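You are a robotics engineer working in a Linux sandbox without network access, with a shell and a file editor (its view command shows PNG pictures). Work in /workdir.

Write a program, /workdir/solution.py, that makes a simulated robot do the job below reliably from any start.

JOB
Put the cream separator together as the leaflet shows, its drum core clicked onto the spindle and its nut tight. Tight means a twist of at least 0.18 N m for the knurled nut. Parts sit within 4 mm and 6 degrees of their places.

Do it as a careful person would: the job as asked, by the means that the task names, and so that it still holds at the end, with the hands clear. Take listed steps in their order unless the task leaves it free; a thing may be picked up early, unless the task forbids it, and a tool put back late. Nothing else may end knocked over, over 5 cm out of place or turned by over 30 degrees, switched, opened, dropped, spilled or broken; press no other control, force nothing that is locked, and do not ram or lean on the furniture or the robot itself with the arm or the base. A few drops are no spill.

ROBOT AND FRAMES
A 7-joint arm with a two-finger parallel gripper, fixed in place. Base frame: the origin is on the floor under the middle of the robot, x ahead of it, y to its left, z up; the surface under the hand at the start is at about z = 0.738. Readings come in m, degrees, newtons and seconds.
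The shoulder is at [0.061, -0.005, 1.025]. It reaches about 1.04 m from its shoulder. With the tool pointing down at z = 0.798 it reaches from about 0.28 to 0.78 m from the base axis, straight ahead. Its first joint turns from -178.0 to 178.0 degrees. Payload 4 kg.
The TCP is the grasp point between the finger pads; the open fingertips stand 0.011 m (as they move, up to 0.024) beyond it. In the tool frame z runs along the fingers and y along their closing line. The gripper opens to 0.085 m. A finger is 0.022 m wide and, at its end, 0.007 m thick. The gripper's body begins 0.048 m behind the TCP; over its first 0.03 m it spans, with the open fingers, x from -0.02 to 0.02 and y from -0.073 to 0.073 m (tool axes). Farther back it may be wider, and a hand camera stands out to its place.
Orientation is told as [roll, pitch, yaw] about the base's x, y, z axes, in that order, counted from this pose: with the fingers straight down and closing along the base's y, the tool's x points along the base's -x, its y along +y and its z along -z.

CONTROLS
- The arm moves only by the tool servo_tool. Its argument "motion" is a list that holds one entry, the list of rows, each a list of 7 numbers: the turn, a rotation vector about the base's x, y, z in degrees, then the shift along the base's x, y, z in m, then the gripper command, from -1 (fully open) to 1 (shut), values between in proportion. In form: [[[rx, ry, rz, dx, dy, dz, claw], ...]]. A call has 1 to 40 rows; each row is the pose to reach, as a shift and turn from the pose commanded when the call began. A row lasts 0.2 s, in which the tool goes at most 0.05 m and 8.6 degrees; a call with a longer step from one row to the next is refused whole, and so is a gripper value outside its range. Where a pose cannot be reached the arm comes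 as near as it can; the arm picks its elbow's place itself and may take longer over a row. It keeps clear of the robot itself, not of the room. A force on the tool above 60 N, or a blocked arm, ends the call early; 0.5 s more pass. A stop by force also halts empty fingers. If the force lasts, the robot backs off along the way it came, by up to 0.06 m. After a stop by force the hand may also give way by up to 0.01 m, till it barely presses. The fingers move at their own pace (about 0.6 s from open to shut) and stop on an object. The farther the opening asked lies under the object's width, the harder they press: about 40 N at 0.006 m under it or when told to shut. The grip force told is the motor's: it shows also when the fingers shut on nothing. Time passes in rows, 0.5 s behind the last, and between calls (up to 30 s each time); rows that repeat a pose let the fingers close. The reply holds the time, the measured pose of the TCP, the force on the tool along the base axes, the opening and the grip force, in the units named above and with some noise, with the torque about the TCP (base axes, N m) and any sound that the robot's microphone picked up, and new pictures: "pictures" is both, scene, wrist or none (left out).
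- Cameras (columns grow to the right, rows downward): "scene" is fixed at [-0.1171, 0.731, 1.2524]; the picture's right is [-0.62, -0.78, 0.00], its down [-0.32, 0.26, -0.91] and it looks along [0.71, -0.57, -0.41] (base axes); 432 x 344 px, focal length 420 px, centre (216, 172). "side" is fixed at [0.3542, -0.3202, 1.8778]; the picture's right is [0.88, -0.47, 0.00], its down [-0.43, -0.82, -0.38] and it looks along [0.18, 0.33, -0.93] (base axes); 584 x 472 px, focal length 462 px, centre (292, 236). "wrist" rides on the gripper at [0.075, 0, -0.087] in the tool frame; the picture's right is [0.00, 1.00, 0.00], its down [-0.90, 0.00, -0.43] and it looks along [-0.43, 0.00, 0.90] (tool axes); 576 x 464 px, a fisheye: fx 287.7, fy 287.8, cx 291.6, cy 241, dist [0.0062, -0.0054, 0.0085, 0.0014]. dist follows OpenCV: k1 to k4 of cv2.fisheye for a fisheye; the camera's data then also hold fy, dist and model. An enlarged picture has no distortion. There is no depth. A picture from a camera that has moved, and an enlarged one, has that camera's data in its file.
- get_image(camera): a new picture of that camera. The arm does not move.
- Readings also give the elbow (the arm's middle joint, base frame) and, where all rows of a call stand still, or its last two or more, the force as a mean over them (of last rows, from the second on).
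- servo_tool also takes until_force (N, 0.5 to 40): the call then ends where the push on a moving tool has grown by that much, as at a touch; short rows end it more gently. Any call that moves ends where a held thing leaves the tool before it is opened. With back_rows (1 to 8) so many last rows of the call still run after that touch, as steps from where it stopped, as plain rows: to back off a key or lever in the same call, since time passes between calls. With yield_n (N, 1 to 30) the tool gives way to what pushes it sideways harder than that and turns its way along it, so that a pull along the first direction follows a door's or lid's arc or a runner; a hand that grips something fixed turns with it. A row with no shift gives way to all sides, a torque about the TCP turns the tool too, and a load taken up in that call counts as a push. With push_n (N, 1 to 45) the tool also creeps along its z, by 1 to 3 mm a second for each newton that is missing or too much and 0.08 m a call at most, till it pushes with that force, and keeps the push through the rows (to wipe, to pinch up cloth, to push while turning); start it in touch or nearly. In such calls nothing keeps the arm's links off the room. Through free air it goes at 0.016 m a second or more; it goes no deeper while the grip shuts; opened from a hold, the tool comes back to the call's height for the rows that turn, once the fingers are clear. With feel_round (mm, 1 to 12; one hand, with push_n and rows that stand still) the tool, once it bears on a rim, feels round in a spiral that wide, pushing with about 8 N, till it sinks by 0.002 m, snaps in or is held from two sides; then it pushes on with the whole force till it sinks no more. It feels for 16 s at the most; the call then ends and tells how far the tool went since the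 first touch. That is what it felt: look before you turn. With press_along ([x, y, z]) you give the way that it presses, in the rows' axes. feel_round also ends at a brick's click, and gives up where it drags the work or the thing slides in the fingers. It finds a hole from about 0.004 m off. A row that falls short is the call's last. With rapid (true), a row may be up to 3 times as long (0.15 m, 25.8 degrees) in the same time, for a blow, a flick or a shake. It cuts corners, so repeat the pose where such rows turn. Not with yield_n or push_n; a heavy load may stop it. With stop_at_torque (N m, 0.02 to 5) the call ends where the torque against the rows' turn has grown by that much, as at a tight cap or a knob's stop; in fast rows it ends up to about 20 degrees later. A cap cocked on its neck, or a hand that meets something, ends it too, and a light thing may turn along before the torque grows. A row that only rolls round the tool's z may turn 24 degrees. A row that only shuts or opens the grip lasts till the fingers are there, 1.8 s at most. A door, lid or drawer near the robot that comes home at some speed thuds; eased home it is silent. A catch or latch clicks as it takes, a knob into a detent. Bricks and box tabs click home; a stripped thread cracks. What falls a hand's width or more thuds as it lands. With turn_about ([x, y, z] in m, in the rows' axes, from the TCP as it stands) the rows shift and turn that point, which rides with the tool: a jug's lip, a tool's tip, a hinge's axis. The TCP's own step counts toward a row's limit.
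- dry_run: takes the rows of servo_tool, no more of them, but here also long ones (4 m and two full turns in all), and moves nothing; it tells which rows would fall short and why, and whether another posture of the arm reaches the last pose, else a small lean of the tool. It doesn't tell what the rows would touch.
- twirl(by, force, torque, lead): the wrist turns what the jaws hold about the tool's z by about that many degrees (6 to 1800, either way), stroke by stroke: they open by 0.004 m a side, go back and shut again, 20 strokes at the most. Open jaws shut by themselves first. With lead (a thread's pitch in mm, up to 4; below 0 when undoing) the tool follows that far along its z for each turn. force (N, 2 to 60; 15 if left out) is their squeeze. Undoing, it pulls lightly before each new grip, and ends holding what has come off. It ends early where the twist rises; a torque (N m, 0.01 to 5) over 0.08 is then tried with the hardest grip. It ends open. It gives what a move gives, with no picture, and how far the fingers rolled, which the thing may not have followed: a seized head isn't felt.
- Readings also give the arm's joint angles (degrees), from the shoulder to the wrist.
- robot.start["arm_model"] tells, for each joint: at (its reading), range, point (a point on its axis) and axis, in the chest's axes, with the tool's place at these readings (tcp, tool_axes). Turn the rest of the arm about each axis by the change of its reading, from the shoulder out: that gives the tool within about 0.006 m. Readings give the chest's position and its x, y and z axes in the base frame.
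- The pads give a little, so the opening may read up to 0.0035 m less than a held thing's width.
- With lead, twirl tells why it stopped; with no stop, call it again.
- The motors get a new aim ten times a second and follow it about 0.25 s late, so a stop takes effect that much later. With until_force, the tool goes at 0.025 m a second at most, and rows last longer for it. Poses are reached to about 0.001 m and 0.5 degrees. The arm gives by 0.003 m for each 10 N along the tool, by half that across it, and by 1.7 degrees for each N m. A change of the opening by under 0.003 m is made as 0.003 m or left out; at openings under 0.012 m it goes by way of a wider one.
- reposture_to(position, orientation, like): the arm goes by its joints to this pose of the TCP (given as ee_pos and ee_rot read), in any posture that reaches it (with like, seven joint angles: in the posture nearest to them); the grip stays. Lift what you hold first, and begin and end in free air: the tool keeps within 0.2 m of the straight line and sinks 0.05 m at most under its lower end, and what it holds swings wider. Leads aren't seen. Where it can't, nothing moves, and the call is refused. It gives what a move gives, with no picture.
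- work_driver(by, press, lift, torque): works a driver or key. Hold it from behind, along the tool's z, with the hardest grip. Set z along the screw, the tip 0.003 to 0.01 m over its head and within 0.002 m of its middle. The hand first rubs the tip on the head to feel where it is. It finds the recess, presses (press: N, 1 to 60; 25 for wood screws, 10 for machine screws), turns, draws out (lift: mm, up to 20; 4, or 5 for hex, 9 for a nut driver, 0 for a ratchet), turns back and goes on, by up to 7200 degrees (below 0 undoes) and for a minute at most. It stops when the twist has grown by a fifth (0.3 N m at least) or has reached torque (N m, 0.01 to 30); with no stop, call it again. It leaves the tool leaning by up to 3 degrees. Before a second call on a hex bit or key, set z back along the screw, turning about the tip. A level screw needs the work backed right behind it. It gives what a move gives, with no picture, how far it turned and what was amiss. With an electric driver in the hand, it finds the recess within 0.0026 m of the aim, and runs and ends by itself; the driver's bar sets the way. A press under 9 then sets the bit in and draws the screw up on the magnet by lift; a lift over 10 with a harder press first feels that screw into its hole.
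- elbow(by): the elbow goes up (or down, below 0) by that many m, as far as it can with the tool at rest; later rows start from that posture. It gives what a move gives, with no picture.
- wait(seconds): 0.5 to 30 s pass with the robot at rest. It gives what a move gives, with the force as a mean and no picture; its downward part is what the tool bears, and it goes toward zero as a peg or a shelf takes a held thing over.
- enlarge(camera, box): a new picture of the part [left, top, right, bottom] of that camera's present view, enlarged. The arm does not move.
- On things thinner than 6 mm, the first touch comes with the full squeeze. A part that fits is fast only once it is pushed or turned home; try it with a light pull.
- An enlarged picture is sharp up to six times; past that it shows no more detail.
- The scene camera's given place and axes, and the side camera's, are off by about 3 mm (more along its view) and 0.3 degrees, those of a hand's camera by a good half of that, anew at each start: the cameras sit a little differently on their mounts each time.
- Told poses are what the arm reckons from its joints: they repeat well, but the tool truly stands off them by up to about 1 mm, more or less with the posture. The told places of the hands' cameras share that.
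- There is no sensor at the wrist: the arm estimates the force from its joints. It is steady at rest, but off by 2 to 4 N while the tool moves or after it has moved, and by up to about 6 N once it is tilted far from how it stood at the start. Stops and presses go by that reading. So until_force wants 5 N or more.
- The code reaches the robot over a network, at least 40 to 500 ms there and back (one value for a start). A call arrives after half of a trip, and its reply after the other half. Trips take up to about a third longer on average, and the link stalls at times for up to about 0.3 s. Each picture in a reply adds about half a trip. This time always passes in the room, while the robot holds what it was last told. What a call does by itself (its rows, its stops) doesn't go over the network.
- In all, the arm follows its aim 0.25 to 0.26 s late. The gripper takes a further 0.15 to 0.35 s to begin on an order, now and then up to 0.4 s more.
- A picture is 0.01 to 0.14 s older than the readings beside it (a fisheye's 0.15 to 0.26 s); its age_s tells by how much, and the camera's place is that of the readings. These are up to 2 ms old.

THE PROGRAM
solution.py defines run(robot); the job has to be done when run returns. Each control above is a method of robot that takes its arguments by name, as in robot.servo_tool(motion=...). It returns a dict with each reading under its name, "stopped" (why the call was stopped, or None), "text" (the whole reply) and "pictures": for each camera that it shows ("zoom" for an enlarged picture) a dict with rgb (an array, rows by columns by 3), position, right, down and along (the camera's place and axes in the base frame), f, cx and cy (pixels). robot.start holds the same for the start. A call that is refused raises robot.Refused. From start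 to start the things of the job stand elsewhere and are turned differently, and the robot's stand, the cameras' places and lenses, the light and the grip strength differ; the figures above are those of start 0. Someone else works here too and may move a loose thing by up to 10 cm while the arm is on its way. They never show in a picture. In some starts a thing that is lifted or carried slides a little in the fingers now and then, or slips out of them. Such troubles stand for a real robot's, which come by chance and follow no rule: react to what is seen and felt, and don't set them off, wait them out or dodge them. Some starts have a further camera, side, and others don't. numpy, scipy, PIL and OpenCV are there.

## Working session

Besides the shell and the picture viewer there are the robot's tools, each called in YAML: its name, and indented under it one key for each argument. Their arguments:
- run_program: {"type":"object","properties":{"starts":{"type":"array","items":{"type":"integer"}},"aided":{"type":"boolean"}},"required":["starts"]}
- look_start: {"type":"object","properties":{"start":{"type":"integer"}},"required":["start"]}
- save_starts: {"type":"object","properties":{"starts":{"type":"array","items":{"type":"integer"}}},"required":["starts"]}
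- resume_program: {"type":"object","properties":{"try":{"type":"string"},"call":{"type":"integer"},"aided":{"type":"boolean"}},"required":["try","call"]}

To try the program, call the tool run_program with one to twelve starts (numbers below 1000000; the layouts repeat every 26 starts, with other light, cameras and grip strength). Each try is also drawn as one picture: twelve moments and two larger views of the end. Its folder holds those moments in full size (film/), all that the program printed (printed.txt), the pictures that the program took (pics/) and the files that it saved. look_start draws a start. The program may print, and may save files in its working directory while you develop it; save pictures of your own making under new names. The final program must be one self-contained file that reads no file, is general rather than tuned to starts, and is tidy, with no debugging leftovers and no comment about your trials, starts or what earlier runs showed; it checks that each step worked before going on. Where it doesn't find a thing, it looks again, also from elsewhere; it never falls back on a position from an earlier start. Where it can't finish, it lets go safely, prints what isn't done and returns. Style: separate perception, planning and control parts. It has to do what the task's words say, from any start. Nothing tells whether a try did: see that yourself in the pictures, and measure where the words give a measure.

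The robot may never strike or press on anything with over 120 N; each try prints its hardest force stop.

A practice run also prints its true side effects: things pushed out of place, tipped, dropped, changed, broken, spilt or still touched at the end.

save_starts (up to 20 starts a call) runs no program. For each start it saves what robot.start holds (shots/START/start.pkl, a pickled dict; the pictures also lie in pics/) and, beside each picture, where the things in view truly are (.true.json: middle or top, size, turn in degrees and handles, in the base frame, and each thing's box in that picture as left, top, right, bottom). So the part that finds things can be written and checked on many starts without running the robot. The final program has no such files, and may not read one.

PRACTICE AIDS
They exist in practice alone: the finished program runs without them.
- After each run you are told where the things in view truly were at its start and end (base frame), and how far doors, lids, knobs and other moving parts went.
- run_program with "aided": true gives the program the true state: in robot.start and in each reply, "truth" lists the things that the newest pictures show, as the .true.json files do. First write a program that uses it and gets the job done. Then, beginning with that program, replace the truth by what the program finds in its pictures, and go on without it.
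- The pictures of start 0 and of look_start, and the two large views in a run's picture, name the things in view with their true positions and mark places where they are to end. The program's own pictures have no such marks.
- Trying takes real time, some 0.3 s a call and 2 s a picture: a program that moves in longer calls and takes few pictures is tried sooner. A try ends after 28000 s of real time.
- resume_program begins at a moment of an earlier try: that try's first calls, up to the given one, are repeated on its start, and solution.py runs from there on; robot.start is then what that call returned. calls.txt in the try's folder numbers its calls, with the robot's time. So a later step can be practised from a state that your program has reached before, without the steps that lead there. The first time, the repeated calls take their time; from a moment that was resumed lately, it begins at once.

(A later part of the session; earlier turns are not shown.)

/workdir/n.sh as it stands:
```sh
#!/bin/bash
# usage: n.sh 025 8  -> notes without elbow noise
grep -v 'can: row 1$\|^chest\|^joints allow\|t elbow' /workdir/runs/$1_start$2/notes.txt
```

run_program:
  starts: [148,60,61,62,63,64,65,66,67,68,69,174]

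```text
start 148: the program ran to its end; ended at 1030 s after 446 calls; force stops 0; side effects: none; picture: runs/050_start148/film.png
truly, at the start (base frame, m): cone disc middle [0.757, 0.207, 0.748], turned -68.0 degrees; cone disc middle [0.53, 0.16, 0.748], turned -162.0 degrees; cone disc middle [0.451, 0.093, 0.748], turned -134.0 degrees; drum hood middle [0.373, 0.17, 0.767], turned 148.0 degrees; milk spout middle [0.132, 0.34, 0.749], turned -67.0 degrees; cream spout middle [0.732, -0.093, 0.749], turned -47.0 degrees; float chamber middle [0.397, 0.467, 0.769], turned -36.0 degrees; orange float middle [0.334, 0.271, 0.746], turned -37.0 degrees; milk hopper middle [0.22, 0.573, 0.772], turned -45.0 degrees; red stopper middle [0.6, 0.429, 0.744], turned -39.0 degrees; drum core middle [0.615, 0.26, 0.779], turned 32.0 degrees; knurled nut middle [0.728, 0.075, 0.739], turned 75.0 degrees; separator leaflet middle [0.429, 0.682, 0.865], turned -41.0 degrees
truly, at the end (base frame, m): cone disc middle [0.481, 0.329, 0.847], turned 71.0 degrees; cone disc middle [0.482, 0.329, 0.859], turned -144.0 degrees; cone disc middle [0.482, 0.329, 0.835], turned -112.0 degrees; drum hood middle [0.482, 0.328, 0.853], turned 152.0 degrees; milk spout middle [0.458, 0.351, 0.838], turned 138.0 degrees; cream spout middle [0.505, 0.308, 0.864], turned -44.0 degrees; float chamber middle [0.482, 0.331, 0.91], turned -125.0 degrees; orange float middle [0.483, 0.33, 0.924], turned -81.0 degrees; milk hopper middle [0.481, 0.329, 0.979], turned -57.0 degrees; red stopper middle [0.482, 0.33, 0.993], turned -40.0 degrees; drum core middle [0.481, 0.329, 0.857], turned 49.0 degrees; knurled nut middle [0.481, 0.329, 0.894], turned 95.0 degrees
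Setback: the drum core isn't where it was.
The cream separator is put together.

start 60: the program ran to its end; ended at 867 s after 365 calls; force stops 0; side effects: none; picture: runs/050_start60/film.png
truly, at the start (base frame, m): cone disc middle [0.549, -0.187, 0.762], turned -171.0 degrees; cone disc middle [0.54, -0.311, 0.762], turned 91.0 degrees; cone disc middle [0.593, -0.403, 0.762], turned 7.0 degrees; drum hood middle [0.53, -0.095, 0.782], turned -81.0 degrees; milk spout middle [0.484, 0.159, 0.763], turned 103.0 degrees; cream spout middle [0.769, -0.442, 0.763], turned 11.0 degrees; float chamber middle [0.668, 0.099, 0.783], turned -94.0 degrees; orange float middle [0.495, -0.003, 0.76], turned 110.0 degrees; milk hopper middle [0.638, 0.304, 0.786], turned -81.0 degrees; red stopper middle [0.619, -0.128, 0.796], turned 100.0 degrees; drum core middle [0.759, -0.158, 0.794], turned -33.0 degrees; knurled nut middle [0.566, -0.579, 0.753], turned 57.0 degrees
truly, at the end (base frame, m): cone disc middle [0.681, -0.062, 0.861], turned -162.0 degrees; cone disc middle [0.681, -0.062, 0.849], turned 115.0 degrees; cone disc middle [0.681, -0.062, 0.873], turned 31.0 degrees; drum hood middle [0.68, -0.062, 0.868], turned -72.0 degrees; milk spout middle [0.674, -0.03, 0.852], turned 99.0 degrees; cream spout middle [0.685, -0.092, 0.878], turned -81.0 degrees; float chamber middle [0.68, -0.062, 0.924], turned -175.0 degrees; orange float middle [0.681, -0.062, 0.938], turned 104.0 degrees; milk hopper middle [0.681, -0.061, 0.993], turned -85.0 degrees; red stopper middle [0.681, -0.061, 1.007], turned 100.0 degrees; drum core middle [0.68, -0.062, 0.872], turned 21.0 degrees; knurled nut middle [0.68, -0.062, 0.908], turned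 82.0 degrees
truly, parts that move: cherry stoner lever turns from 0 (shut) to 74 (open) degrees: -0 at the start, -0 to -0 on the way, -0 at the end
The cream separator is put together.

start 61: the program ran to its end; ended at 882 s after 364 calls; force stops 0; side effects: none; picture: runs/050_start61/film.png
truly, at the start (base frame, m): cone disc middle [0.622, 0.092, 0.759], turned -155.0 degrees; cone disc middle [0.494, 0.083, 0.759], turned 127.0 degrees; cone disc middle [0.647, -0.072, 0.759], turned -13.0 degrees; drum hood middle [0.412, 0.164, 0.778], turned -64.0 degrees; milk spout middle [0.303, 0.345, 0.76], turned 132.0 degrees; cream spout middle [0.838, -0.002, 0.76], turned -35.0 degrees; float chamber middle [0.49, 0.438, 0.78], turned -56.0 degrees; orange float middle [0.447, 0.275, 0.757], turned -48.0 degrees; milk hopper middle [0.354, 0.583, 0.783], turned -50.0 degrees; red stopper middle [0.579, 0.168, 0.793], turned -137.0 degrees; drum core middle [0.752, 0.183, 0.79], turned 161.0 degrees; knurled nut middle [0.739, -0.163, 0.75], turned -13.0 degrees
truly, at the end (base frame, m): cone disc middle [0.592, 0.262, 0.87], turned -144.0 degrees; cone disc middle [0.592, 0.263, 0.858], turned 136.0 degrees; cone disc middle [0.592, 0.262, 0.846], turned 13.0 degrees; drum hood middle [0.592, 0.262, 0.864], turned -69.0 degrees; milk spout middle [0.571, 0.286, 0.849], turned 131.0 degrees; cream spout middle [0.612, 0.239, 0.875], turned -49.0 degrees; float chamber middle [0.591, 0.262, 0.921], turned 0.0 degrees; orange float middle [0.591, 0.263, 0.935], turned -142.0 degrees; milk hopper middle [0.591, 0.263, 0.99], turned -52.0 degrees; red stopper middle [0.591, 0.263, 1.004], turned -49.0 degrees; drum core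 middle [0.591, 0.262, 0.868], turned -143.0 degrees; knurled nut middle [0.591, 0.262, 0.905], turned 11.0 degrees
The cream separator is put together.

start 62: the program ran to its end; ended at 788 s after 346 calls; force stops 0; side effects: none; picture: runs/050_start62/film.png
truly, at the start (base frame, m): cone disc middle [0.477, 0.114, 0.752], turned -89.0 degrees; cone disc middle [0.575, 0.011, 0.752], turned 62.0 degrees; cone disc middle [0.736, -0.13, 0.752], turned 119.0 degrees; drum hood middle [0.399, 0.198, 0.772], turned 65.0 degrees; milk spout middle [0.123, 0.429, 0.753], turned 165.0 degrees; cream spout middle [0.77, 0.115, 0.753], turned -35.0 degrees; float chamber middle [0.402, 0.469, 0.773], turned -49.0 degrees; orange float middle [0.326, 0.329, 0.75], turned -27.0 degrees; milk hopper middle [0.255, 0.596, 0.776], turned -43.0 degrees; red stopper middle [0.655, 0.307, 0.786], turned 99.0 degrees; drum core middle [0.587, 0.225, 0.784], turned -109.0 degrees; knurled nut middle [0.685, -0.008, 0.743], turned -84.0 degrees
truly, at the end (base frame, m): cone disc middle [0.495, 0.331, 0.863], turned -78.0 degrees; cone disc middle [0.495, 0.331, 0.839], turned 93.0 degrees; cone disc middle [0.495, 0.331, 0.851], turned 120.0 degrees; drum hood middle [0.495, 0.331, 0.858], turned 66.0 degrees; milk spout middle [0.471, 0.353, 0.842], turned 136.0 degrees; cream spout middle [0.518, 0.309, 0.868], turned -44.0 degrees; float chamber middle [0.495, 0.33, 0.914], turned -138.0 degrees; orange float middle [0.495, 0.331, 0.928], turned -71.0 degrees; milk hopper middle [0.494, 0.331, 0.983], turned -45.0 degrees; red stopper middle [0.495, 0.331, 0.997], turned -43.0 degrees; drum core middle [0.495, 0.331, 0.862], turned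 -108.0 degrees; knurled nut middle [0.495, 0.331, 0.898], turned -62.0 degrees
The cream separator is put together.

start 63: the program ran to its end; ended at 856 s after 383 calls; force stops 0; side effects: none; picture: runs/050_start63/film.png
truly, at the start (base frame, m): cone disc middle [0.718, 0.158, 0.756], turned -46.0 degrees; cone disc middle [0.514, 0.064, 0.756], turned 2.0 degrees; cone disc middle [0.559, -0.044, 0.756], turned 174.0 degrees; drum hood middle [0.358, 0.324, 0.776], turned 66.0 degrees; milk spout middle [0.261, 0.513, 0.757], turned 123.0 degrees; cream spout middle [0.8, -0.006, 0.757], turned -55.0 degrees; float chamber middle [0.499, 0.503, 0.777], turned -59.0 degrees; orange float middle [0.562, 0.194, 0.754], turned -25.0 degrees; milk hopper middle [0.371, 0.699, 0.78], turned -56.0 degrees; red stopper middle [0.718, -0.11, 0.79], turned 61.0 degrees; drum core middle [0.64, 0.267, 0.788], turned -64.0 degrees; knurled nut middle [0.598, -0.119, 0.747], turned 10.0 degrees
truly, at the end (base frame, m): cone disc middle [0.537, 0.361, 0.868], turned 30.0 degrees; cone disc middle [0.538, 0.361, 0.856], turned 18.0 degrees; cone disc middle [0.537, 0.36, 0.844], turned -156.0 degrees; drum hood middle [0.537, 0.361, 0.862], turned 51.0 degrees; milk spout middle [0.521, 0.387, 0.846], turned 120.0 degrees; cream spout middle [0.554, 0.334, 0.872], turned -58.0 degrees; float chamber middle [0.537, 0.36, 0.918], turned -89.0 degrees; orange float middle [0.538, 0.361, 0.933], turned 5.0 degrees; milk hopper middle [0.537, 0.36, 0.987], turned -43.0 degrees; red stopper middle [0.537, 0.36, 1.001], turned 120.0 degrees; drum core middle [0.537, 0.36, 0.866], turned -3.0 degrees; knurled nut middle [0.537, 0.36,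 0.903], turned 54.0 degrees
Setback: the cream spout isn't where it was.
The cream separator is put together.

start 64: the program ran to its end; ended at 861 s after 386 calls; force stops 0; side effects: none; picture: runs/050_start64/film.png
truly, at the start (base frame, m): cone disc middle [0.454, 0.318, 0.758], turned -53.0 degrees; cone disc middle [0.52, 0.405, 0.758], turned -26.0 degrees; cone disc middle [0.611, 0.22, 0.758], turned 2.0 degrees; drum hood middle [0.27, 0.394, 0.777], turned -21.0 degrees; milk spout middle [0.089, 0.478, 0.759], turned 159.0 degrees; cream spout middle [0.742, 0.408, 0.759], turned -23.0 degrees; float chamber middle [0.249, 0.65, 0.779], turned -34.0 degrees; orange float middle [0.311, 0.5, 0.756], turned -40.0 degrees; milk hopper middle [0.087, 0.737, 0.782], turned -30.0 degrees; red stopper middle [0.551, 0.275, 0.792], turned 77.0 degrees; drum core middle [0.572, 0.489, 0.789], turned -28.0 degrees; knurled nut middle [0.795, 0.22, 0.749], turned -97.0 degrees
truly, at the end (base frame, m): cone disc middle [0.417, 0.53, 0.857], turned -36.0 degrees; cone disc middle [0.417, 0.531, 0.869], turned -10.0 degrees; cone disc middle [0.417, 0.531, 0.845], turned 62.0 degrees; drum hood middle [0.416, 0.53, 0.864], turned -20.0 degrees; milk spout middle [0.389, 0.546, 0.848], turned 151.0 degrees; cream spout middle [0.445, 0.516, 0.874], turned -29.0 degrees; float chamber middle [0.417, 0.531, 0.92], turned -93.0 degrees; orange float middle [0.416, 0.53, 0.934], turned -8.0 degrees; milk hopper middle [0.416, 0.531, 0.989], turned -34.0 degrees; red stopper middle [0.416, 0.531, 1.003], turned 151.0 degrees; drum core middle [0.416, 0.531, 0.868], turned -12.0 degrees; knurled nut middle [0.416, 0.531, 0.904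], turned -62.0 degrees
Setback: stopped in row 5: the held thing left the tool; the commanded pose is now the measured one.
The cream separator is put together.

start 65: the program ran to its end; ended at 1038 s after 468 calls; force stops 0; side effects: none; picture: runs/050_start65/film.png
truly, at the start (base frame, m): cone disc middle [0.626, 0.129, 0.76], turned -69.0 degrees; cone disc middle [0.608, -0.037, 0.76], turned -59.0 degrees; cone disc middle [0.659, -0.158, 0.76], turned 38.0 degrees; drum hood middle [0.469, 0.122, 0.78], turned 164.0 degrees; milk spout middle [0.396, 0.379, 0.761], turned 122.0 degrees; cream spout middle [0.848, -0.074, 0.761], turned 60.0 degrees; float chamber middle [0.535, 0.463, 0.781], turned -145.0 degrees; orange float middle [0.54, 0.268, 0.758], turned -53.0 degrees; milk hopper middle [0.391, 0.649, 0.784], turned 14.0 degrees; red stopper middle [0.74, -0.202, 0.794], turned -71.0 degrees; drum core middle [0.769, 0.171, 0.792], turned -158.0 degrees; knurled nut middle [0.567, 0.053, 0.751], turned 161.0 degrees
truly, at the end (base frame, m): cone disc middle [0.646, 0.263, 0.872], turned -93.0 degrees; cone disc middle [0.646, 0.262, 0.848], turned -42.0 degrees; cone disc middle [0.646, 0.263, 0.86], turned 67.0 degrees; drum hood middle [0.646, 0.263, 0.866], turned 167.0 degrees; milk spout middle [0.629, 0.29, 0.85], turned 122.0 degrees; cream spout middle [0.663, 0.236, 0.876], turned -58.0 degrees; float chamber middle [0.646, 0.262, 0.922], turned -22.0 degrees; orange float middle [0.645, 0.263, 0.937], turned -36.0 degrees; milk hopper middle [0.646, 0.262, 0.991], turned -32.0 degrees; red stopper middle [0.646, 0.263, 1.005], turned -58.0 degrees; drum core middle [0.646, 0.263, 0.87],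 turned -111.0 degrees; knurled nut middle [0.646, 0.263, 0.907], turned 159.0 degrees
The cream spout has shifted, and is fitted anew.
Setback: the milk hopper isn't where it was.
The cream separator is put together.

start 66: the program ran to its end; ended at 870 s after 377 calls; force stops 0; side effects: none; picture: runs/050_start66/film.png
truly, at the start (base frame, m): cone disc middle [0.533, 0.17, 0.761], turned -39.0 degrees; cone disc middle [0.645, 0.119, 0.761], turned 143.0 degrees; cone disc middle [0.751, 0.038, 0.761], turned -121.0 degrees; drum hood middle [0.434, 0.235, 0.781], turned 111.0 degrees; milk spout middle [0.258, 0.384, 0.762], turned 147.0 degrees; cream spout middle [0.824, 0.247, 0.762], turned 121.0 degrees; float chamber middle [0.378, 0.54, 0.782], turned -55.0 degrees; orange float middle [0.445, 0.367, 0.759], turned -29.0 degrees; milk hopper middle [0.149, 0.6, 0.785], turned 61.0 degrees; red stopper middle [0.66, 0.378, 0.795], turned -93.0 degrees; drum core middle [0.605, 0.273, 0.793], turned -125.0 degrees; knurled nut middle [0.88, 0.02, 0.752], turned -120.0 degrees; separator leaflet middle [0.456, 0.74, 0.879], turned -35.0 degrees
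truly, at the end (base frame, m): cone disc middle [0.547, 0.394, 0.861], turned -11.0 degrees; cone disc middle [0.546, 0.394, 0.849], turned 170.0 degrees; cone disc middle [0.546, 0.395, 0.873], turned -79.0 degrees; drum hood middle [0.546, 0.393, 0.867], turned 123.0 degrees; milk spout middle [0.52, 0.411, 0.851], turned 147.0 degrees; cream spout middle [0.572, 0.377, 0.877], turned -33.0 degrees; float chamber middle [0.546, 0.394, 0.923], turned -118.0 degrees; orange float middle [0.547, 0.394, 0.938], turned -18.0 degrees; milk hopper middle [0.547, 0.395, 0.992], turned 16.0 degrees; red stopper middle [0.547, 0.395, 1.007], turned -33.0 degrees; drum core middle [0.546, 0.394, 0.871], turned -113.0 degrees; knurled nut middle [0.546, 0.394, 0.908], turned -91.0 degrees
The cream separator is put together.

start 67: the program ran to its end; ended at 986 s after 390 calls; force stops 0; side effects: none; picture: runs/050_start67/film.png
truly, at the start (base frame, m): cone disc middle [0.361, 0.4, 0.747], turned -126.0 degrees; cone disc middle [0.517, 0.24, 0.747], turned -36.0 degrees; cone disc middle [0.717, 0.16, 0.747], turned 126.0 degrees; drum hood middle [0.429, 0.304, 0.766], turned -137.0 degrees; milk spout middle [0.187, 0.477, 0.748], turned -36.0 degrees; cream spout middle [0.806, 0.294, 0.748], turned -35.0 degrees; float chamber middle [0.365, 0.56, 0.768], turned -24.0 degrees; orange float middle [0.579, 0.315, 0.745], turned 113.0 degrees; milk hopper middle [0.228, 0.695, 0.771], turned -37.0 degrees; red stopper middle [0.775, 0.039, 0.781], turned -11.0 degrees; drum core middle [0.643, 0.422, 0.778], turned -28.0 degrees; knurled nut middle [0.609, 0.12, 0.738], turned -11.0 degrees
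truly, at the end (base frame, m): cone disc middle [0.506, 0.474, 0.846], turned -127.0 degrees; cone disc middle [0.505, 0.474, 0.834], turned -21.0 degrees; cone disc middle [0.506, 0.474, 0.858], turned 162.0 degrees; drum hood middle [0.505, 0.474, 0.852], turned -128.0 degrees; milk spout middle [0.478, 0.492, 0.837], turned 146.0 degrees; cream spout middle [0.529, 0.455, 0.863], turned -39.0 degrees; float chamber middle [0.505, 0.476, 0.909], turned -111.0 degrees; orange float middle [0.505, 0.473, 0.923], turned 138.0 degrees; milk hopper middle [0.505, 0.474, 0.978], turned -43.0 degrees; red stopper middle [0.505, 0.474, 0.992], turned -36.0 degrees; drum core middle [0.505, 0.474, 0.856], turned -4.0 degrees; knurled nut middle [0.505, 0.474, 0.893], turned 18.0 degrees
Setback: the arm fell short.
Setback: the arm fell short.
The cream separator is put together.

start 68: the program ran to its end; ended at 771 s after 351 calls; force stops 0; side effects: none; picture: runs/050_start68/film.png
truly, at the start (base frame, m): cone disc middle [0.504, 0.133, 0.748], turned -36.0 degrees; cone disc middle [0.582, 0.072, 0.748], turned -54.0 degrees; cone disc middle [0.746, 0.055, 0.748], turned 143.0 degrees; drum hood middle [0.407, 0.219, 0.768], turned -35.0 degrees; milk spout middle [0.269, 0.372, 0.749], turned 138.0 degrees; cream spout middle [0.837, 0.174, 0.749], turned -37.0 degrees; float chamber middle [0.43, 0.495, 0.769], turned -39.0 degrees; orange float middle [0.446, 0.31, 0.746], turned -27.0 degrees; milk hopper middle [0.277, 0.598, 0.772], turned -34.0 degrees; red stopper middle [0.671, 0.024, 0.782], turned -58.0 degrees; drum core middle [0.675, 0.27, 0.78], turned 112.0 degrees; knurled nut middle [0.934, 0.001, 0.739],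 turned 136.0 degrees
truly, at the end (base frame, m): cone disc middle [0.551, 0.353, 0.848], turned -12.0 degrees; cone disc middle [0.551, 0.353, 0.836], turned -30.0 degrees; cone disc middle [0.551, 0.354, 0.86], turned -178.0 degrees; drum hood middle [0.551, 0.354, 0.854], turned -27.0 degrees; milk spout middle [0.524, 0.372, 0.838], turned 145.0 degrees; cream spout middle [0.577, 0.335, 0.864], turned -36.0 degrees; float chamber middle [0.55, 0.353, 0.91], turned -120.0 degrees; orange float middle [0.551, 0.353, 0.925], turned -108.0 degrees; milk hopper middle [0.55, 0.353, 0.979], turned -39.0 degrees; red stopper middle [0.551, 0.353, 0.993], turned -36.0 degrees; drum core middle [0.55, 0.353, 0.858], turned 121.0 degrees; knurled nut middle [0.55, 0.353, 0.895], turned 173.0 degrees
The cream separator is put together.

start 69: the program ran to its end; ended at 864 s after 378 calls; force stops 0; side effects: none; picture: runs/050_start69/film.png
truly, at the start (base frame, m): cone disc middle [0.591, -0.012, 0.762], turned -61.0 degrees; cone disc middle [0.612, -0.152, 0.762], turned 101.0 degrees; cone disc middle [0.744, -0.127, 0.762], turned 53.0 degrees; drum hood middle [0.643, 0.08, 0.782], turned 43.0 degrees; milk spout middle [0.285, 0.307, 0.763], turned 162.0 degrees; cream spout middle [0.882, -0.069, 0.763], turned -63.0 degrees; float chamber middle [0.556, 0.325, 0.783], turned -45.0 degrees; orange float middle [0.464, 0.114, 0.76], turned -118.0 degrees; milk hopper middle [0.427, 0.5, 0.786], turned -53.0 degrees; red stopper middle [0.816, -0.203, 0.796], turned -44.0 degrees; drum core middle [0.794, 0.117, 0.794], turned 160.0 degrees; knurled nut middle [0.708, 0.025, 0.753], turned 7.0 degrees
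truly, at the end (base frame, m): cone disc middle [0.634, 0.203, 0.861], turned -21.0 degrees; cone disc middle [0.634, 0.202, 0.849], turned 138.0 degrees; cone disc middle [0.634, 0.202, 0.873], turned 92.0 degrees; drum hood middle [0.634, 0.202, 0.868], turned 21.0 degrees; milk spout middle [0.614, 0.227, 0.852], turned 128.0 degrees; cream spout middle [0.653, 0.177, 0.878], turned -52.0 degrees; float chamber middle [0.633, 0.202, 0.924], turned -97.0 degrees; orange float middle [0.634, 0.203, 0.938], turned -110.0 degrees; milk hopper middle [0.633, 0.203, 0.993], turned -61.0 degrees; red stopper middle [0.634, 0.203, 1.007], turned -52.0 degrees; drum core middle [0.634, 0.202, 0.872], turned -147.0 degrees; knurled nut middle [0.634, 0.202, 0.908], turned -62.0 degrees
Setback: the cone disc isn't where it was.
The cream separator is put together.

start 174: the program ran to its end; ended at 1093 s after 451 calls; force stops 0; side effects: none; picture: runs/050_start174/film.png
truly, at the start (base frame, m): cone disc middle [0.757, 0.208, 0.762], turned -68.0 degrees; cone disc middle [0.53, 0.16, 0.762], turned -162.0 degrees; cone disc middle [0.451, 0.093, 0.762], turned -134.0 degrees; drum hood middle [0.373, 0.17, 0.781], turned 148.0 degrees; milk spout middle [0.131, 0.34, 0.763], turned -67.0 degrees; cream spout middle [0.732, -0.093, 0.763], turned -47.0 degrees; float chamber middle [0.397, 0.467, 0.783], turned -36.0 degrees; orange float middle [0.334, 0.271, 0.76], turned -37.0 degrees; milk hopper middle [0.22, 0.573, 0.786], turned -45.0 degrees; red stopper middle [0.6, 0.43, 0.758], turned -39.0 degrees; drum core middle [0.615, 0.26, 0.793], turned 32.0 degrees; knurled nut middle [0.728, 0.076, 0.753], turned 75.0 degrees
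truly, at the end (base frame, m): cone disc middle [0.481, 0.33, 0.873], turned 72.0 degrees; cone disc middle [0.482, 0.329, 0.861], turned -145.0 degrees; cone disc middle [0.482, 0.329, 0.849], turned -111.0 degrees; drum hood middle [0.482, 0.33, 0.867], turned 153.0 degrees; milk spout middle [0.457, 0.35, 0.852], turned 140.0 degrees; cream spout middle [0.505, 0.308, 0.878], turned -40.0 degrees; float chamber middle [0.481, 0.329, 0.924], turned -121.0 degrees; orange float middle [0.48, 0.328, 0.938], turned -76.0 degrees; milk hopper middle [0.482, 0.33, 0.993], turned -52.0 degrees; red stopper middle [0.482, 0.33, 1.007], turned -39.0 degrees; drum core middle [0.481, 0.329, 0.871], turned 141.0 degrees; knurled nut middle [0.481, 0.329, 0.908], turned 96.0 degrees
Setback: the drum core isn't where it was.
The cream separator is put together.
```

```bash
cd /workdir && ./n.sh 050 67 | grep -B5 -A1 '^!! Setback' | sed 's/ cpu .*//' | cut -c1-200; for s in 148 67 65; do echo $s $(grep '^housing' runs/050_start$s/notes.txt | cut -d']' -f2 | cut -d' ' -f2) tube $(grep '  tube' runs/050_start$s/notes.txt | awk '{print $3}'); done; grep -c SHORT runs/050*/notes.txt | cut -d_ -f2 | sed 's/.notes.txt//' | tr '\n' ' '
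```

```text
  insp milk hopper 74 [-0.1 -0.2 -0.0] tilt 0.16 yaw 0.00 m 0.90
plan red stopper n 12 r0.71 tw79 lean20 -> r0.64 tw7 lean20 aside [0.0 0.0 0.0] cost 12.43
  porch [-6.9 -11.9 27.6]
  SHORT [-7.4 65.7 -8.0 2.1 -13.6 110.3 80.5]  row 20 (row 20: joint 4 at its end (1 is at the shoulder); short by 0.014 m and 0.0 degrees)
    t 796.90 n 26  p [744.3 21.5 1028.3] err [-21.5 0.4 125.0] F [2.2 1.2 -1.6] w 46.5  
!! Setback: the arm fell short.
  SHORT [-7.5 65.0 -7.3 2.8 -14.3 110.2 80.5]  row 3 (row 3: joint 4 at its end (1 is at the shoulder); short by 0.007 m and 0.0 degrees)
    t 798.50 n 7  p [742.7 20.7 1033.0] err [-1.6 -0.8 -25.3] F [2.1 1.0 -1.1] w 46.5  
!! Setback: the arm fell short.
  SHORT [-7.1 64.4 7.0 1.2 -28.5 111.8 80.0]  row 4 (row 4: joint 4 at its end (1 is at the shoulder); short by 0.007 m and 0.0 degrees)
148 -131.00 tube -1.36 -0.40 -1.32 -2.19 -1.48 -1.92
67 -126.00 tube 2.46 2.04 2.22 -2.73 2.15 -2.77 2.36 -2.77
65 -148.00 tube 0.81 -4.64 0.10 0.03 0.80 -0.16 0.69 0.00 0.73 0.20 0.51
start148:0 start174:0 start60:0 start61:0 start62:1 start63:0 start64:0 start65:0 start66:0 start67:3 start68:0 start69:0 
```

```bash
cd /workdir && wc -l src/*.py && cat build.sh && grep -n "OutOfReach\|^import\|^from" src/*.py
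```

```text
   325 src/a_geometry.py
    84 src/b_shapes.py
   221 src/c_perception.py
   430 src/d_search.py
   546 src/e_planning.py
   152 src/g_control.py
   318 src/h_handling.py
   129 src/j_job.py
    58 src/z_debug.py
  2263 total
#!/bin/bash
# usage: build.sh [extra files appended for practice]
cd /workdir; cat src/[a-y]_*.py "$@" > solution.py; python3 -m py_compile solution.py
src/a_geometry.py:11:import contextlib
src/a_geometry.py:12:import copy
src/a_geometry.py:13:import functools
src/a_geometry.py:14:import itertools
src/a_geometry.py:15:from collections import Counter
src/a_geometry.py:16:from dataclasses import dataclass, replace
src/a_geometry.py:18:import cv2
src/a_geometry.py:19:import numpy as np
src/a_geometry.py:20:from scipy.spatial.transform import Rotation
src/g_control.py:17:class OutOfReach(Setback):
src/g_control.py:84:            raise Setback(stopped) if stopped else OutOfReach("the arm fell short")
src/h_handling.py:227:        with contextlib.suppress(OutOfReach):
src/h_handling.py:234:        with contextlib.suppress(OutOfReach):
src/z_debug.py:3:import pickle as _pk, time as _tm, builtins as _bi
```

```bash
cd /workdir && cat src/h_handling.py
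```

```text
def travel(arm, bench, hand, grip=None):
    """Takes the hand and its load to that pose: over what is known, and by feel among the rest."""
    leaving, entering = (bench.porch(pose, grip) for pose in (arm.aim, hand))
    if leaving:
        arm.feel_to(leaving)
    arm.move(*bench.route(arm.aim, entering or hand, grip), speed=CARRYING if grip else BRISK,
             rest=1)
    if entering and arm.feel_to(hand) > 3 * MM:
        raise Setback("something is in the hand's way")


class Handler:
    """Takes, carries, sets down and fastens the parts."""

    def __init__(self, arm, eye, bench):
        self.arm, self.eye, self.bench = arm, eye, bench
        self.grip = None

    def holding(self):
        return self.grip is not None and self.arm.opening > EMPTY

    def go(self, hand):
        travel(self.arm, self.bench, hand, self.grip)

    def look_at_load(self):
        """Sees how the part sits in the hand, and notes that grip."""
        hand, grip = self.arm.pose, self.grip
        load = grip.load(hand)
        if not grip.blind:
            load = fit_in_hand(load, hand, self.eye.close(load.points, 25))
        if not self.holding() or not (grip.blind or load.match > 0.45):
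            raise Setback(f"the {grip.shape.name} isn't in the hand as it was taken")
        self.grip = replace(grip, hand=load.pose.inverse() * hand)
        return load

    def approach(self, thing, planner):
        """Hovers over a thing and looks at it again, until a plan suits what is seen."""
        bench = self.bench
        for _, plan in zip(range(3), iter(lambda: planner(thing), None)):
            bench.snags.append(thing.pose * plan.grip.hand)
            self.arm.ask_opening(plan.grip.opening)
            self.go(hover(thing, plan.grip).shifted(plan.aside))
            view = self.eye.close(thing.points, 15)
            seen = fit_again(thing, view, bench.others(thing))
            if not borne_out(seen, [view], slack=0 if thing.upright else 0.15):
                bench.phantoms.append(thing)
                raise Setback(f"the {thing.shape.name} isn't where it was")
            thing.pose = seen.pose
            if bench.cost_at(thing, plan.grip, 0) < np.inf:
                return plan
        raise Setback(f"there is no way to take the {thing.shape.name}")

    def grasp(self, thing, grip):
        arm, hand, over = self.arm, thing.pose * grip.hand, hover(thing, grip)
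        arm.move(over, speed=SLOW)
        if arm.feel_to(hand) > 3 * MM:
            raise Setback(f"the hand met something on its way to the {thing.shape.name}")
        arm.grip(0)
        if not max(grip.width - 3.5 * MM, EMPTY) < arm.opening < grip.width + 2.2 * MM:
            arm.grip(grip.opening)
            raise Setback(f"the fingers didn't close on the {thing.shape.name} alone")
        self.bench.snags.pop()
        self.bench.loose.remove(thing)
        self.grip = grip

    def put(self, goal):
        """Lets the load down onto the goal by feel."""
        arm, rise = self.arm, self.bench.rise_over(goal)
        self.go((goal.pose * self.grip.hand).shifted(rise * Z))
        for aside in np.vstack([np.zeros((2, 3)), 1.3 * MM * spokes(4)]):
            self.look_at_load()
            hand = (goal.pose * self.grip.hand).shifted(aside)
            arm.move(hand.shifted((rise - 0.008) * Z), hand.shifted((rise - 0.017) * Z),
                     speed=CREEPING)
            if (arm.feel_to(hand.shifted(-2 * MM * Z)) < 3.7 * MM
                    or self.look_at_load().middle[2] < goal.middle[2] + 2.5 * MM):
                return
            arm.move(arm.aim.shifted((hand.p[2] + rise - arm.aim.p[2]) * Z), speed=CREEPING)
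        raise Setback(f"the {goal.shape.name} doesn't go down into its place")

    def let_go(self):
        arm, grip, self.grip = self.arm, self.grip, None
        arm.ease()
        arm.grip(grip.opening)
        arm.move(arm.aim.shifted(0.05 * upward(arm.aim, grip.endwise)), speed=SLOW)

    def carry(self, thing, planner):
        """Takes a thing to where the planner wants it, and tells where that is."""
        bench, plan = self.bench, self.approach(thing, planner)
        self.grasp(thing, plan.grip)
        lifted = self.arm.aim.shifted(
            (bench.rise_over(thing) if bench.on_stack(thing) else LOW_LIFT) * Z)
        self.arm.move(lifted, lifted.shifted(plan.aside), lifted.shifted(plan.aside + 0.01 * Z),
                      speed=CREEPING)
        self.put(plan.goal)
        self.let_go()
        return plan.goal

    def empty(self):
        """Gets the hand up and empty: what it still holds is set down on the table."""
        arm = self.arm
        arm.move(arm.aim.shifted(0.03 * (Z if self.grip else upward(arm.aim))), speed=CREEPING)
        if self.holding():
            place = self.bench.refuge(self.grip.load(arm.pose), self.grip)
            if place:
                self.go((place.pose * self.grip.hand).shifted(0.05 * Z))
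            height = self.grip.load(arm.aim).points[:, 2].min() - self.bench.table
            arm.feel_to(arm.aim.shifted(-(height + 5 * MM) * Z))
            self.let_go()
        elif self.grip:
            self.bench.last_fall, self.grip = self.grip.load(arm.pose).middle, None

    def press(self, thing, is_home):
        """Presses on a part's top with shut fingers, harder and harder, until it is home."""
        arm, touch = self.arm, poke(thing.crown)
        arm.ask_opening(0)
        self.go(touch.shifted(HOVER * Z))
        arm.move(touch.shifted(0.004 * Z), speed=SLOW)
        for depth in np.arange(4, 65, 4) * MM:
            home = is_home(touch.p[2] - arm.pose.p[2])
            stopped = arm.follow([touch.shifted((left - depth) * Z) for left in (2 * MM, 0)])
            if home or stopped or arm.force[2] > MOST_PUSH:
                break
        arm.move(touch.shifted(HOVER * Z), speed=SLOW)

    def click_core(self, core):
        self.press(core, lambda sunk: self.arm.clicked())
        if not self.arm.clicked():
            raise Setback("the drum core didn't click")

    def tighten_nut(self, nut):
        arm, hold = self.arm, HOLDS[NUT][0]
        hand = Pose(nut.pose.p + (hold.floor * MM + fingertip(hold.width * MM)) * Z,
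                    hand_axes(bearing(nut.middle)))
        arm.ask_opening((hold.width + 2 * hold.play) * MM)
        self.go(hand.shifted(0.035 * Z))
        arm.move(hand.shifted(0.015 * Z), speed=SLOW)
        if arm.feel_to(hand) > 3 * MM:
            raise Setback("the fingers met something on their way to the nut")
        tight = any(arm.screw(1800, NUT_TORQUE, NUT_LEAD) for _ in range(3))
        arm.move(arm.aim.shifted(0.04 * Z), speed=SLOW)
        if not tight:
            raise Setback("the nut doesn't get tight")

    def push_stopper(self, stopper, seat):
        """Turns the stopper where it stands until its handle lies right, and pushes it home."""
        if abs(turn_to(stopper, seat)) > 3:
            plan = self.approach(stopper, lambda thing: self.bench.transfer(thing, thing))
            self.grasp(stopper, plan.grip)
            held = self.look_at_load()
            self.arm.move(self.arm.aim.turned(turn(Z, turn_to(held, seat)), held.crown))
            self.let_go()
        way = stopper.pose.p[2] - seat.pose.p[2]
        if way > 2 * MM:
            self.press(stopper, lambda sunk: sunk > way - 2 * MM)

    def fasten(self, thing, seat):
        if thing.shape is CORE:
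            self.click_core(thing)
        elif thing.shape is NUT:
            self.tighten_nut(thing)
        else:
            self.push_stopper(thing, seat)


def scan(arm, eye, stations, height):
    """Wide views from these radii and bearings."""
    for radius, toward in stations:
        arm.move(overlook(radius, toward, height), rest=1)
        yield eye.wide()


def find_housing(arm, eye):
    bearings, views = (40, 10, 65, -20, -45, 90, -70), []
    if not arm.unwind(overlook(radius, toward, TOLD_TABLE + height)
                      for radius, height in ((0.36, 0.3), (0.44, 0.26), (0.44, 0.38))
                      for toward in bearings):
        raise Setback("the arm finds no way into a working posture")
    for view in scan(arm, eye, [(0.36, toward) for toward in bearings], TOLD_TABLE + 0.3):
        views.append(view)
        housing = spot_housing(views, TOLD_TABLE) if len(views) > 1 else None
        if housing and housing.match > 0.4:
            return housing
    raise Setback("the motor housing is nowhere to be seen")


def measure_housing(arm, eye):
    """Finds the housing and its label, and learns how the camera sits on the hand."""
    housing = find_housing(arm, eye)
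    arm.move(front_view(housing), rest=1)
    label, pads, views = eye.close(housing.points), eye.close(arm.pose(OPEN_PADS.points), 20), []
    for distance, twist, lean, slant in ((0.26, -80, 35, 25), (0.18, -80, 5, 0), (0.17, 0, 25, 10),
                                         (0.18, 80, 5, 0), (0.26, 80, 35, 25)):
        hand = viewpoint(housing.crown, distance, bearing(housing.middle) + twist, lean, slant)
        if in_reach(hand):
            arm.move(hand, rest=1)
            views.append(eye.close(housing.points[HOUSING.points[:, 2] > 0.07]))
    mount, housing = calibrate(housing, views, pads)
    label.camera = label.told * mount
    faced = face_housing(label, housing)
    if housing.match < 0.5 or faced.match < 0.3:
        raise Setback("the motor housing and its label can't be made out")
    eye.mount = mount
    return faced


class Scout:
    """Moves the camera about, to find the loose parts and to check the stack."""

    def __init__(self, arm, eye, bench):
        self.arm, self.eye, self.bench = arm, eye, bench
        self.patterns = itertools.cycle([(0, 1), (0.04, 0.85), (-0.03, 1.2)])

    def go(self, hand):
        self.arm.ask_opening(FULL_OPENING)
        if self.arm.wrist_bend < 0:
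            self.right_wrist()
        self.arm.lift_elbow()
        travel(self.arm, self.bench, hand)

    def right_wrist(self):
        """Turns over a wrist that bends backward, high up and where it is nearly straight."""
        toward = bearing(self.bench.housing.middle)
        hand = Pose(polar(0.55, toward, self.bench.table + 0.4), hand_axes(toward, 50))
        with contextlib.suppress(OutOfReach):
            travel(self.arm, self.bench, hand)
        self.arm.unwind([hand])

    def go_over(self, marks, distance, twists):
        """Takes the camera to where it sees the marks. Tells whether it got there."""
        hand = self.bench.lookout(marks, distance, twists)
        with contextlib.suppress(OutOfReach):
            if hand:
                self.go(hand)
                return True
        return False

    def inspect(self, expected):
        """Looks at a part from two sides. Tells how it stands, or None if it isn't there."""
        shape, twists = expected.shape, np.array([50, 30, 85, 120, 15])
        rim = np.append(expected.middle[:2], expected.top + 2 * MM) + shape.radius * spokes(12)
        views = [self.eye.close(expected.points, 20) for side in (-1, 1)
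                 if self.go_over(rim, 0.19 + shape.size / 2, side * twists)]
        others = self.bench.others(expected)
        thing = fit_freely(expected, views, others) if views else None
        if thing is None or thing.points[:, 2].min() < self.bench.table - 6 * MM:
            return None
        return thing if borne_out(thing, views) and not is_among(thing, others) else None

    def check_seat(self):
        """Notes and tells what rests on the next seat."""
        bench, seat = self.bench, self.bench.seats[0]
        bench.loose = [thing for thing in bench.loose if not bench.on_stack(thing)]
        thing = self.inspect(seat.shifted(UNFASTENED.get(seat.shape, 0) / 2 * Z))
        if thing is None or thing.pose.p[2] < seat.pose.p[2] - 4.5 * MM:
            return None
        bench.loose.insert(0, thing)
        return thing

    def chart_table(self):
        """Wide views of the table, from other places each time."""
        bench, (shift, spread) = self.bench, next(self.patterns)
        stations = [(radius + shift, bearing(bench.housing.middle) + aside * spread)
                    for radius, aside in ((0.36, 4), (0.36, -18), (0.36, -42), (0.62, -42),
                                          (0.62, -20), (0.62, 2), (0.62, 22), (0.36, 28))]
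        height = max(bench.table + 0.31, *(thing.top + 0.05 for thing in bench.surmised()))
        self.go(overlook(*stations[0], height))
        self.arm.unwind([self.arm.aim])
        return Chart(list(scan(self.arm, self.eye, stations, height)))

    def glimpses(self, shape):
        """Looks closely at one place after another, and tells of each thing like that shape."""
        for place in self.bench.hiding_places():
            if self.go_over(place + 0.012 * (Z + spokes(8)), 0.3, (0, 50, -50, 100, -100)):
                view = self.eye.close(place + (0.045 + shape.size) * spokes(8))
                thing = spot_fallen(shape, view, place, self.bench.others())
                if borne_out(thing, [view]):
                    yield thing

    def search(self):
        """Finds the loose things afresh."""
        bench, former = self.bench, self.bench.loose
        seated, chart = self.check_seat(), self.chart_table()
        bench.loose = [seated] if seated else []
        found = take_stock(chart, bench.table, bench.missing() + [STAND], bench.others(),
                           bench.phantoms)
        bench.loose += [thing for thing in found if thing.upright]
        bench.note_bare(chart.bare(bench.table))
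        for shape in bench.missing():
            faint = [thing for thing in spot(shape, chart, bench.table, bench.others())
                     if thing.match > 0.12 and Chart.read(bench.from_edge, thing.middle) > -0.015]
            hints = [thing for thing in former + faint[:2]
                     if thing.shape is shape and not is_among(thing, bench.loose)]
            sightings = map(self.inspect, itertools.chain(hints, self.glimpses(shape)))
            bench.loose[:0] = itertools.islice(filter(None, sightings), 1)

    def review(self):
        """Looks at the parts that only rest on the stack, from the bottom up. Tells each seat, and
        what is seen on it."""
        bench = self.bench
        built = [thing.shape for thing in bench.others() if bench.on_stack(thing)]
        if CREAM_SPOUT in built:
            self.go(front_view(bench.housing))
        for seat in (seat for seat in bench.stack if seat.shape in COVERS):
            if COVERS[seat.shape] not in built:
                yield seat, self.inspect(seat)
            elif seat.shape in SPOUTS:
                yield seat, fit_spin(seat, [self.eye.close(seat.points)], [], bench.others(seat))
            elif seat.shape is FLOAT and STOPPER not in built:
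                self.go(viewpoint(seat.crown, 0.23, bearing(seat.crown), 25, 0))
                yield seat, seat.shifted(stem_offset(self.eye.close(seat.crown[None]), seat))

    def first_fault(self):
        """The lowest seat whose part has been knocked out of place, or None."""
        return next((seat for seat, thing in self.review()
                     if thing is None or misfit(thing, seat) > 1.1), None)
```

```bash
cd /workdir && cat src/g_control.py src/j_job.py
```

```text
# ----------------------------------------------------------------------------------------------
# Control
# ----------------------------------------------------------------------------------------------

TOLD_ZERO = np.diag([-1.0, 1.0, -1.0])
ROW_TIME, MOST_ROWS = 0.2, 40
BRISK, CARRYING, SLOW, CREEPING = 0.18, 0.12, 0.06, 0.04  # metres a second
NUT_TORQUE, NUT_LEAD = 0.3, 1.5
MOST_PUSH = 49
EMPTY = 1.2 * MM  # shut fingers that read less than this hold nothing


class Setback(Exception):
    """A step didn't work out, and may be tried again."""


class OutOfReach(Setback):
    """The arm couldn't take a pose."""


class Arm:
    """The arm and its gripper, with the newest readings.

    aim is the pose that the arm was last told to hold. After a stop it isn't known, so it is
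    reckoned anew from the readings at the ends of the next moves through free air.
    """

    def __init__(self, robot):
        self.robot = robot
        self.heard = []
        self.claw = -1.0
        self.take(robot.start)

    def call(self, control, **arguments):
        try:
            return control(**arguments)
        except self.robot.Refused as refusal:
            raise Setback(f"a call was refused ({refusal})") from refusal

    def take(self, reply, aim=None):
        axes = Rotation.from_euler("xyz", reply["ee_rot"], degrees=True).as_matrix() @ TOLD_ZERO
        self.pose = Pose(reply["ee_pos"], axes)
        self.force = np.array(reply["contact_force"], float)
        self.opening = reply["gripper_width"]
        self.wrist_bend = reply["joint angles"][5]
        if reply.get("heard"):
            self.heard.append(str(reply["heard"]))
        if aim is None or reply["stopped"]:
            self.aim, self.readings = self.pose, 0
        else:
            self.aim = aim
        return reply

    def clicked(self):
        return any("snap" in sound or "click" in sound for sound in self.heard)

    def follow(self, poses, **options):
        """Runs through the poses, one to a row. Tells why it stopped early, if it did."""
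        for first in range(0, len(poses), MOST_ROWS):
            stretch = poses[first:first + MOST_ROWS]
            rows = [[*np.degrees(step[3:]), *step[:3], self.claw]
                    for step in map(self.aim.step_to, stretch)]
            reply = self.call(self.robot.servo_tool, motion=[np.array(rows).tolist()], **options)
            if self.take(reply, stretch[-1])["stopped"]:
                return reply["stopped"]
        return None

    def move(self, *stations, speed=BRISK, rest=0):
        """Goes through free air by way of the stations, easing off and in."""
        way = [self.aim]
        for end in stations:
            way += between(way[-1], end, np.linspace(0, 1, 2 + 20 // len(stations))[1:])
        efforts = np.cumsum([0] + [
            max(np.linalg.norm(b.p - a.p) / (speed * ROW_TIME),
                Rotation.from_matrix(b.R @ a.R.T).magnitude() / np.radians(7.5), 1e-6)
            for a, b in zip(way, way[1:])])
        steps = np.r_[0.3, 0.7, np.ones(int(efforts[-1])), 0.7, 0.3] if efforts[-1] > 0.5 else [1]
        marks = np.cumsum(steps) / np.sum(steps) * efforts[-1]
        columns = np.transpose([arm_coordinates(pose) for pose in way])
        rows = np.transpose([np.interp(marks, efforts, column) for column in columns])
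        stopped = self.follow([*map(hand_at, rows)] + [stations[-1]] * rest)
        if stopped or np.linalg.norm(self.aim.p - self.pose.p) > 0.02:
            self.aim, self.readings = self.pose, 0
            raise Setback(stopped) if stopped else OutOfReach("the arm fell short")
        self.readings += 1
        share = max(1 / self.readings, 0.15)
        self.aim = self.aim.nudged(share * self.aim.step_to(self.pose), self.aim.p)

    def feel_to(self, hand, force=8, step=3 * MM):
        """Goes straight to that pose, unless it meets that force. Tells how far short it ends."""
        count = int(np.linalg.norm(hand.p - self.aim.p) / step) + 2
        places = np.linspace(self.aim.p, hand.p, count)
        self.follow([Pose(place, hand.R) for place in places[1:]], until_force=force)
        return (hand.p - self.pose.p) @ unit(hand.p - places[0])

    def ease(self):
        """Stops pressing down."""
        self.follow([self.aim.shifted(max(self.pose.p[2] - self.aim.p[2], 0) * Z)])

    def ask_opening(self, opening):
        """Sets the opening that the fingers take during the next move."""
        self.claw = float(np.clip(1 - 2 * opening / FULL_OPENING, -1, 1))

    def grip(self, opening):
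        self.ask_opening(opening)
        self.follow([self.aim])

    def screw(self, degrees, torque, lead):
        """Turns what is between the fingers. Tells whether the twist rose to that torque."""
        reply = self.call(self.robot.twirl, by=degrees, force=20, torque=torque, lead=lead)
        self.take(reply)
        self.ask_opening(self.opening)
        return "torque asked for" in (reply["stopped"] or "")

    def lift_elbow(self):
        with contextlib.suppress(self.robot.Refused):
            self.take(self.robot.elbow(by=0.1))

    def unwind(self, hands):
        """Goes to the first of the poses that it can, if any, with the elbow up and the wrist in
        the middle of its range."""
        for hand in hands:
            angles = Rotation.from_matrix(hand.R @ TOLD_ZERO).as_euler("xyz", degrees=True)
            with contextlib.suppress(self.robot.Refused):
                return self.take(self.robot.reposture_to(
                    position=hand.p.tolist(), orientation=angles.tolist(),
                    like=[bearing(hand.p), 10, 0, 90, 0, 60, 0]))
        return None


class Eye:
    """Takes pictures with the hand camera."""

    def __init__(self, arm):
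        self.arm = arm
        self.mount = Pose()
        self.lens = Lens(arm.robot.start["pictures"]["wrist"])

    def wide(self):
        picture = self.arm.robot.get_image(camera="wrist")["pictures"]["wrist"]
        return View(picture, self.arm.opening, self.mount)

    def close(self, points, margin=8):
        """An enlarged picture that holds the points."""
        pixels = self.lens((self.arm.pose * CAMERA * self.mount).local(points))
        low, high = (np.clip(corner, 0, self.lens.size)
                     for corner in (pixels.min(0) - margin, pixels.max(0) + margin))
        half = np.maximum((high - low) / 2, 48)
        middle = np.clip((low + high) / 2, half, self.lens.size - half)
        box = np.r_[middle - half, middle + half].astype(int).tolist()
        reply = self.arm.call(self.arm.robot.enlarge, camera="wrist", box=box)
        return View(reply["pictures"]["zoom"], self.arm.opening, self.mount)


# ----------------------------------------------------------------------------------------------
# Job
# ----------------------------------------------------------------------------------------------

MOST_SETBACKS = 7  # in a row
MOST_STEPS = 30


def persist(step):
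    """Tries a step until it works. The step is told whether an earlier attempt went wrong."""
    for attempt in range(MOST_SETBACKS):
        try:
            return step(attempt > 0)
        except Setback as trouble:
            print(f"Setback: {trouble}.")
    raise Setback("too many setbacks in a row")


class Job:
    """Builds the separator part by part."""

    def __init__(self, robot):
        arm = self.arm = Arm(robot)
        eye = Eye(arm)
        self.bench = Bench(persist(lambda again: measure_housing(arm, eye)))
        self.handler, self.scout = Handler(arm, eye, self.bench), Scout(arm, eye, self.bench)

    def find(self, shape):
        thing = self.bench.part(shape)
        if thing is None:
            raise Setback(f"the {shape.name} is nowhere to be seen")
        return thing

    def shift(self, thing, planner):
        """Carries a thing, and keeps track of it. Tells whether it went onto the stack."""
        self.arm.heard.clear()
        placed = self.handler.carry(thing, planner)
        self.bench.loose.insert(0, placed)
        if not placed.upright:
            self.scout.search()
        return self.bench.on_stack(placed)

    def make_room(self):
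        """Moves away each part that the stack would shut in by the time that it is due."""
        bench = self.bench
        for index, seat in list(enumerate(bench.seats))[1:]:
            thing = bench.part(seat.shape)
            if thing and level_distance(thing.middle, seat.middle) < 0.25:
                later = bench.after(index).transfer(thing, seat) if thing.upright else None
                if later is None or later.cost > 8:
                    plan = bench.stopover(thing)
                    if plan and (later is None or plan.cost < later.cost - 3):
                        self.shift(thing, bench.stopover)

    def bring(self, shape):
        """Brings a part onto the stack, by way of the table if one grip won't do."""
        if not any(self.shift(self.find(shape), self.bench.toward_seat) for _ in range(4)):
            raise Setback(f"no grip brings the {shape.name} to its seat")

    def clear_seat(self):
        """Sets aside the part that lies on the next seat, if one does."""
        thing = self.bench.part(self.bench.seats[0].shape)
        if thing and self.bench.on_stack(thing):
            self.shift(thing, self.bench.stopover)

    def mend(self):
        """Takes the stack down to the lowest part that has been knocked out of place."""
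        bench = self.bench
        while True:
            if bench.seats[0].shape is HOPPER:
                self.clear_seat()
            fault = self.scout.first_fault()
            if fault is None:
                return
            print(f"The {fault.shape.name} has shifted, and is fitted anew.")
            while fault in bench.stack:
                self.clear_seat()
                bench.seats.insert(0, bench.stack.pop())
                self.scout.check_seat()

    def fit_next(self, again):
        """One attempt at the leaflet's next step; again tells that an earlier one went wrong."""
        bench, seat = self.bench, self.bench.seats[0]
        if again:
            self.handler.empty()
        if again or bench.part(seat.shape) is None:
            self.scout.search()
        thing = self.find(seat.shape)
        if not has_arrived(thing, seat):
            if again or seat.shape in (FLOAT, STOPPER):
                self.mend()
                seat = bench.seats[0]
            if seat.shape in (MILK_SPOUT, HOPPER):
                self.make_room()
            self.bring(seat.shape)
            thing = self.scout.check_seat()
        if seat.shape in UNFASTENED and thing and has_arrived(thing, seat):
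            self.handler.fasten(thing, seat)
            thing = self.scout.check_seat()
        if thing is None or misfit(thing, seat) > 1:
            raise Setback(f"the {seat.shape.name} doesn't sit as it should")
        bench.loose.remove(thing)
        bench.stack.append(bench.seats.pop(0))

    def build(self):
        """Goes through the leaflet and draws the hand back. Tells which seats aren't in order."""
        bench, fault = self.bench, None
        with contextlib.suppress(Setback):
            for _ in range(MOST_STEPS):
                if bench.seats:
                    persist(self.fit_next)
            fault = persist(lambda again: self.scout.first_fault())
        with contextlib.suppress(Setback):
            persist(lambda again: self.handler.empty())
            self.scout.go(overlook(0.33, bearing(bench.housing.middle), bench.table + 0.4))
        return [fault] * bool(fault) + bench.seats


def run(robot):
    try:
        undone = [seat.shape for seat in Job(robot).build()]
    except Setback:
        undone = [shape for shape, _, _ in LEAFLET]
    if undone:
        print("Not done:", ", ".join(shape.name for shape in undone))
    else:
        print("The cream separator is put together.")
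```

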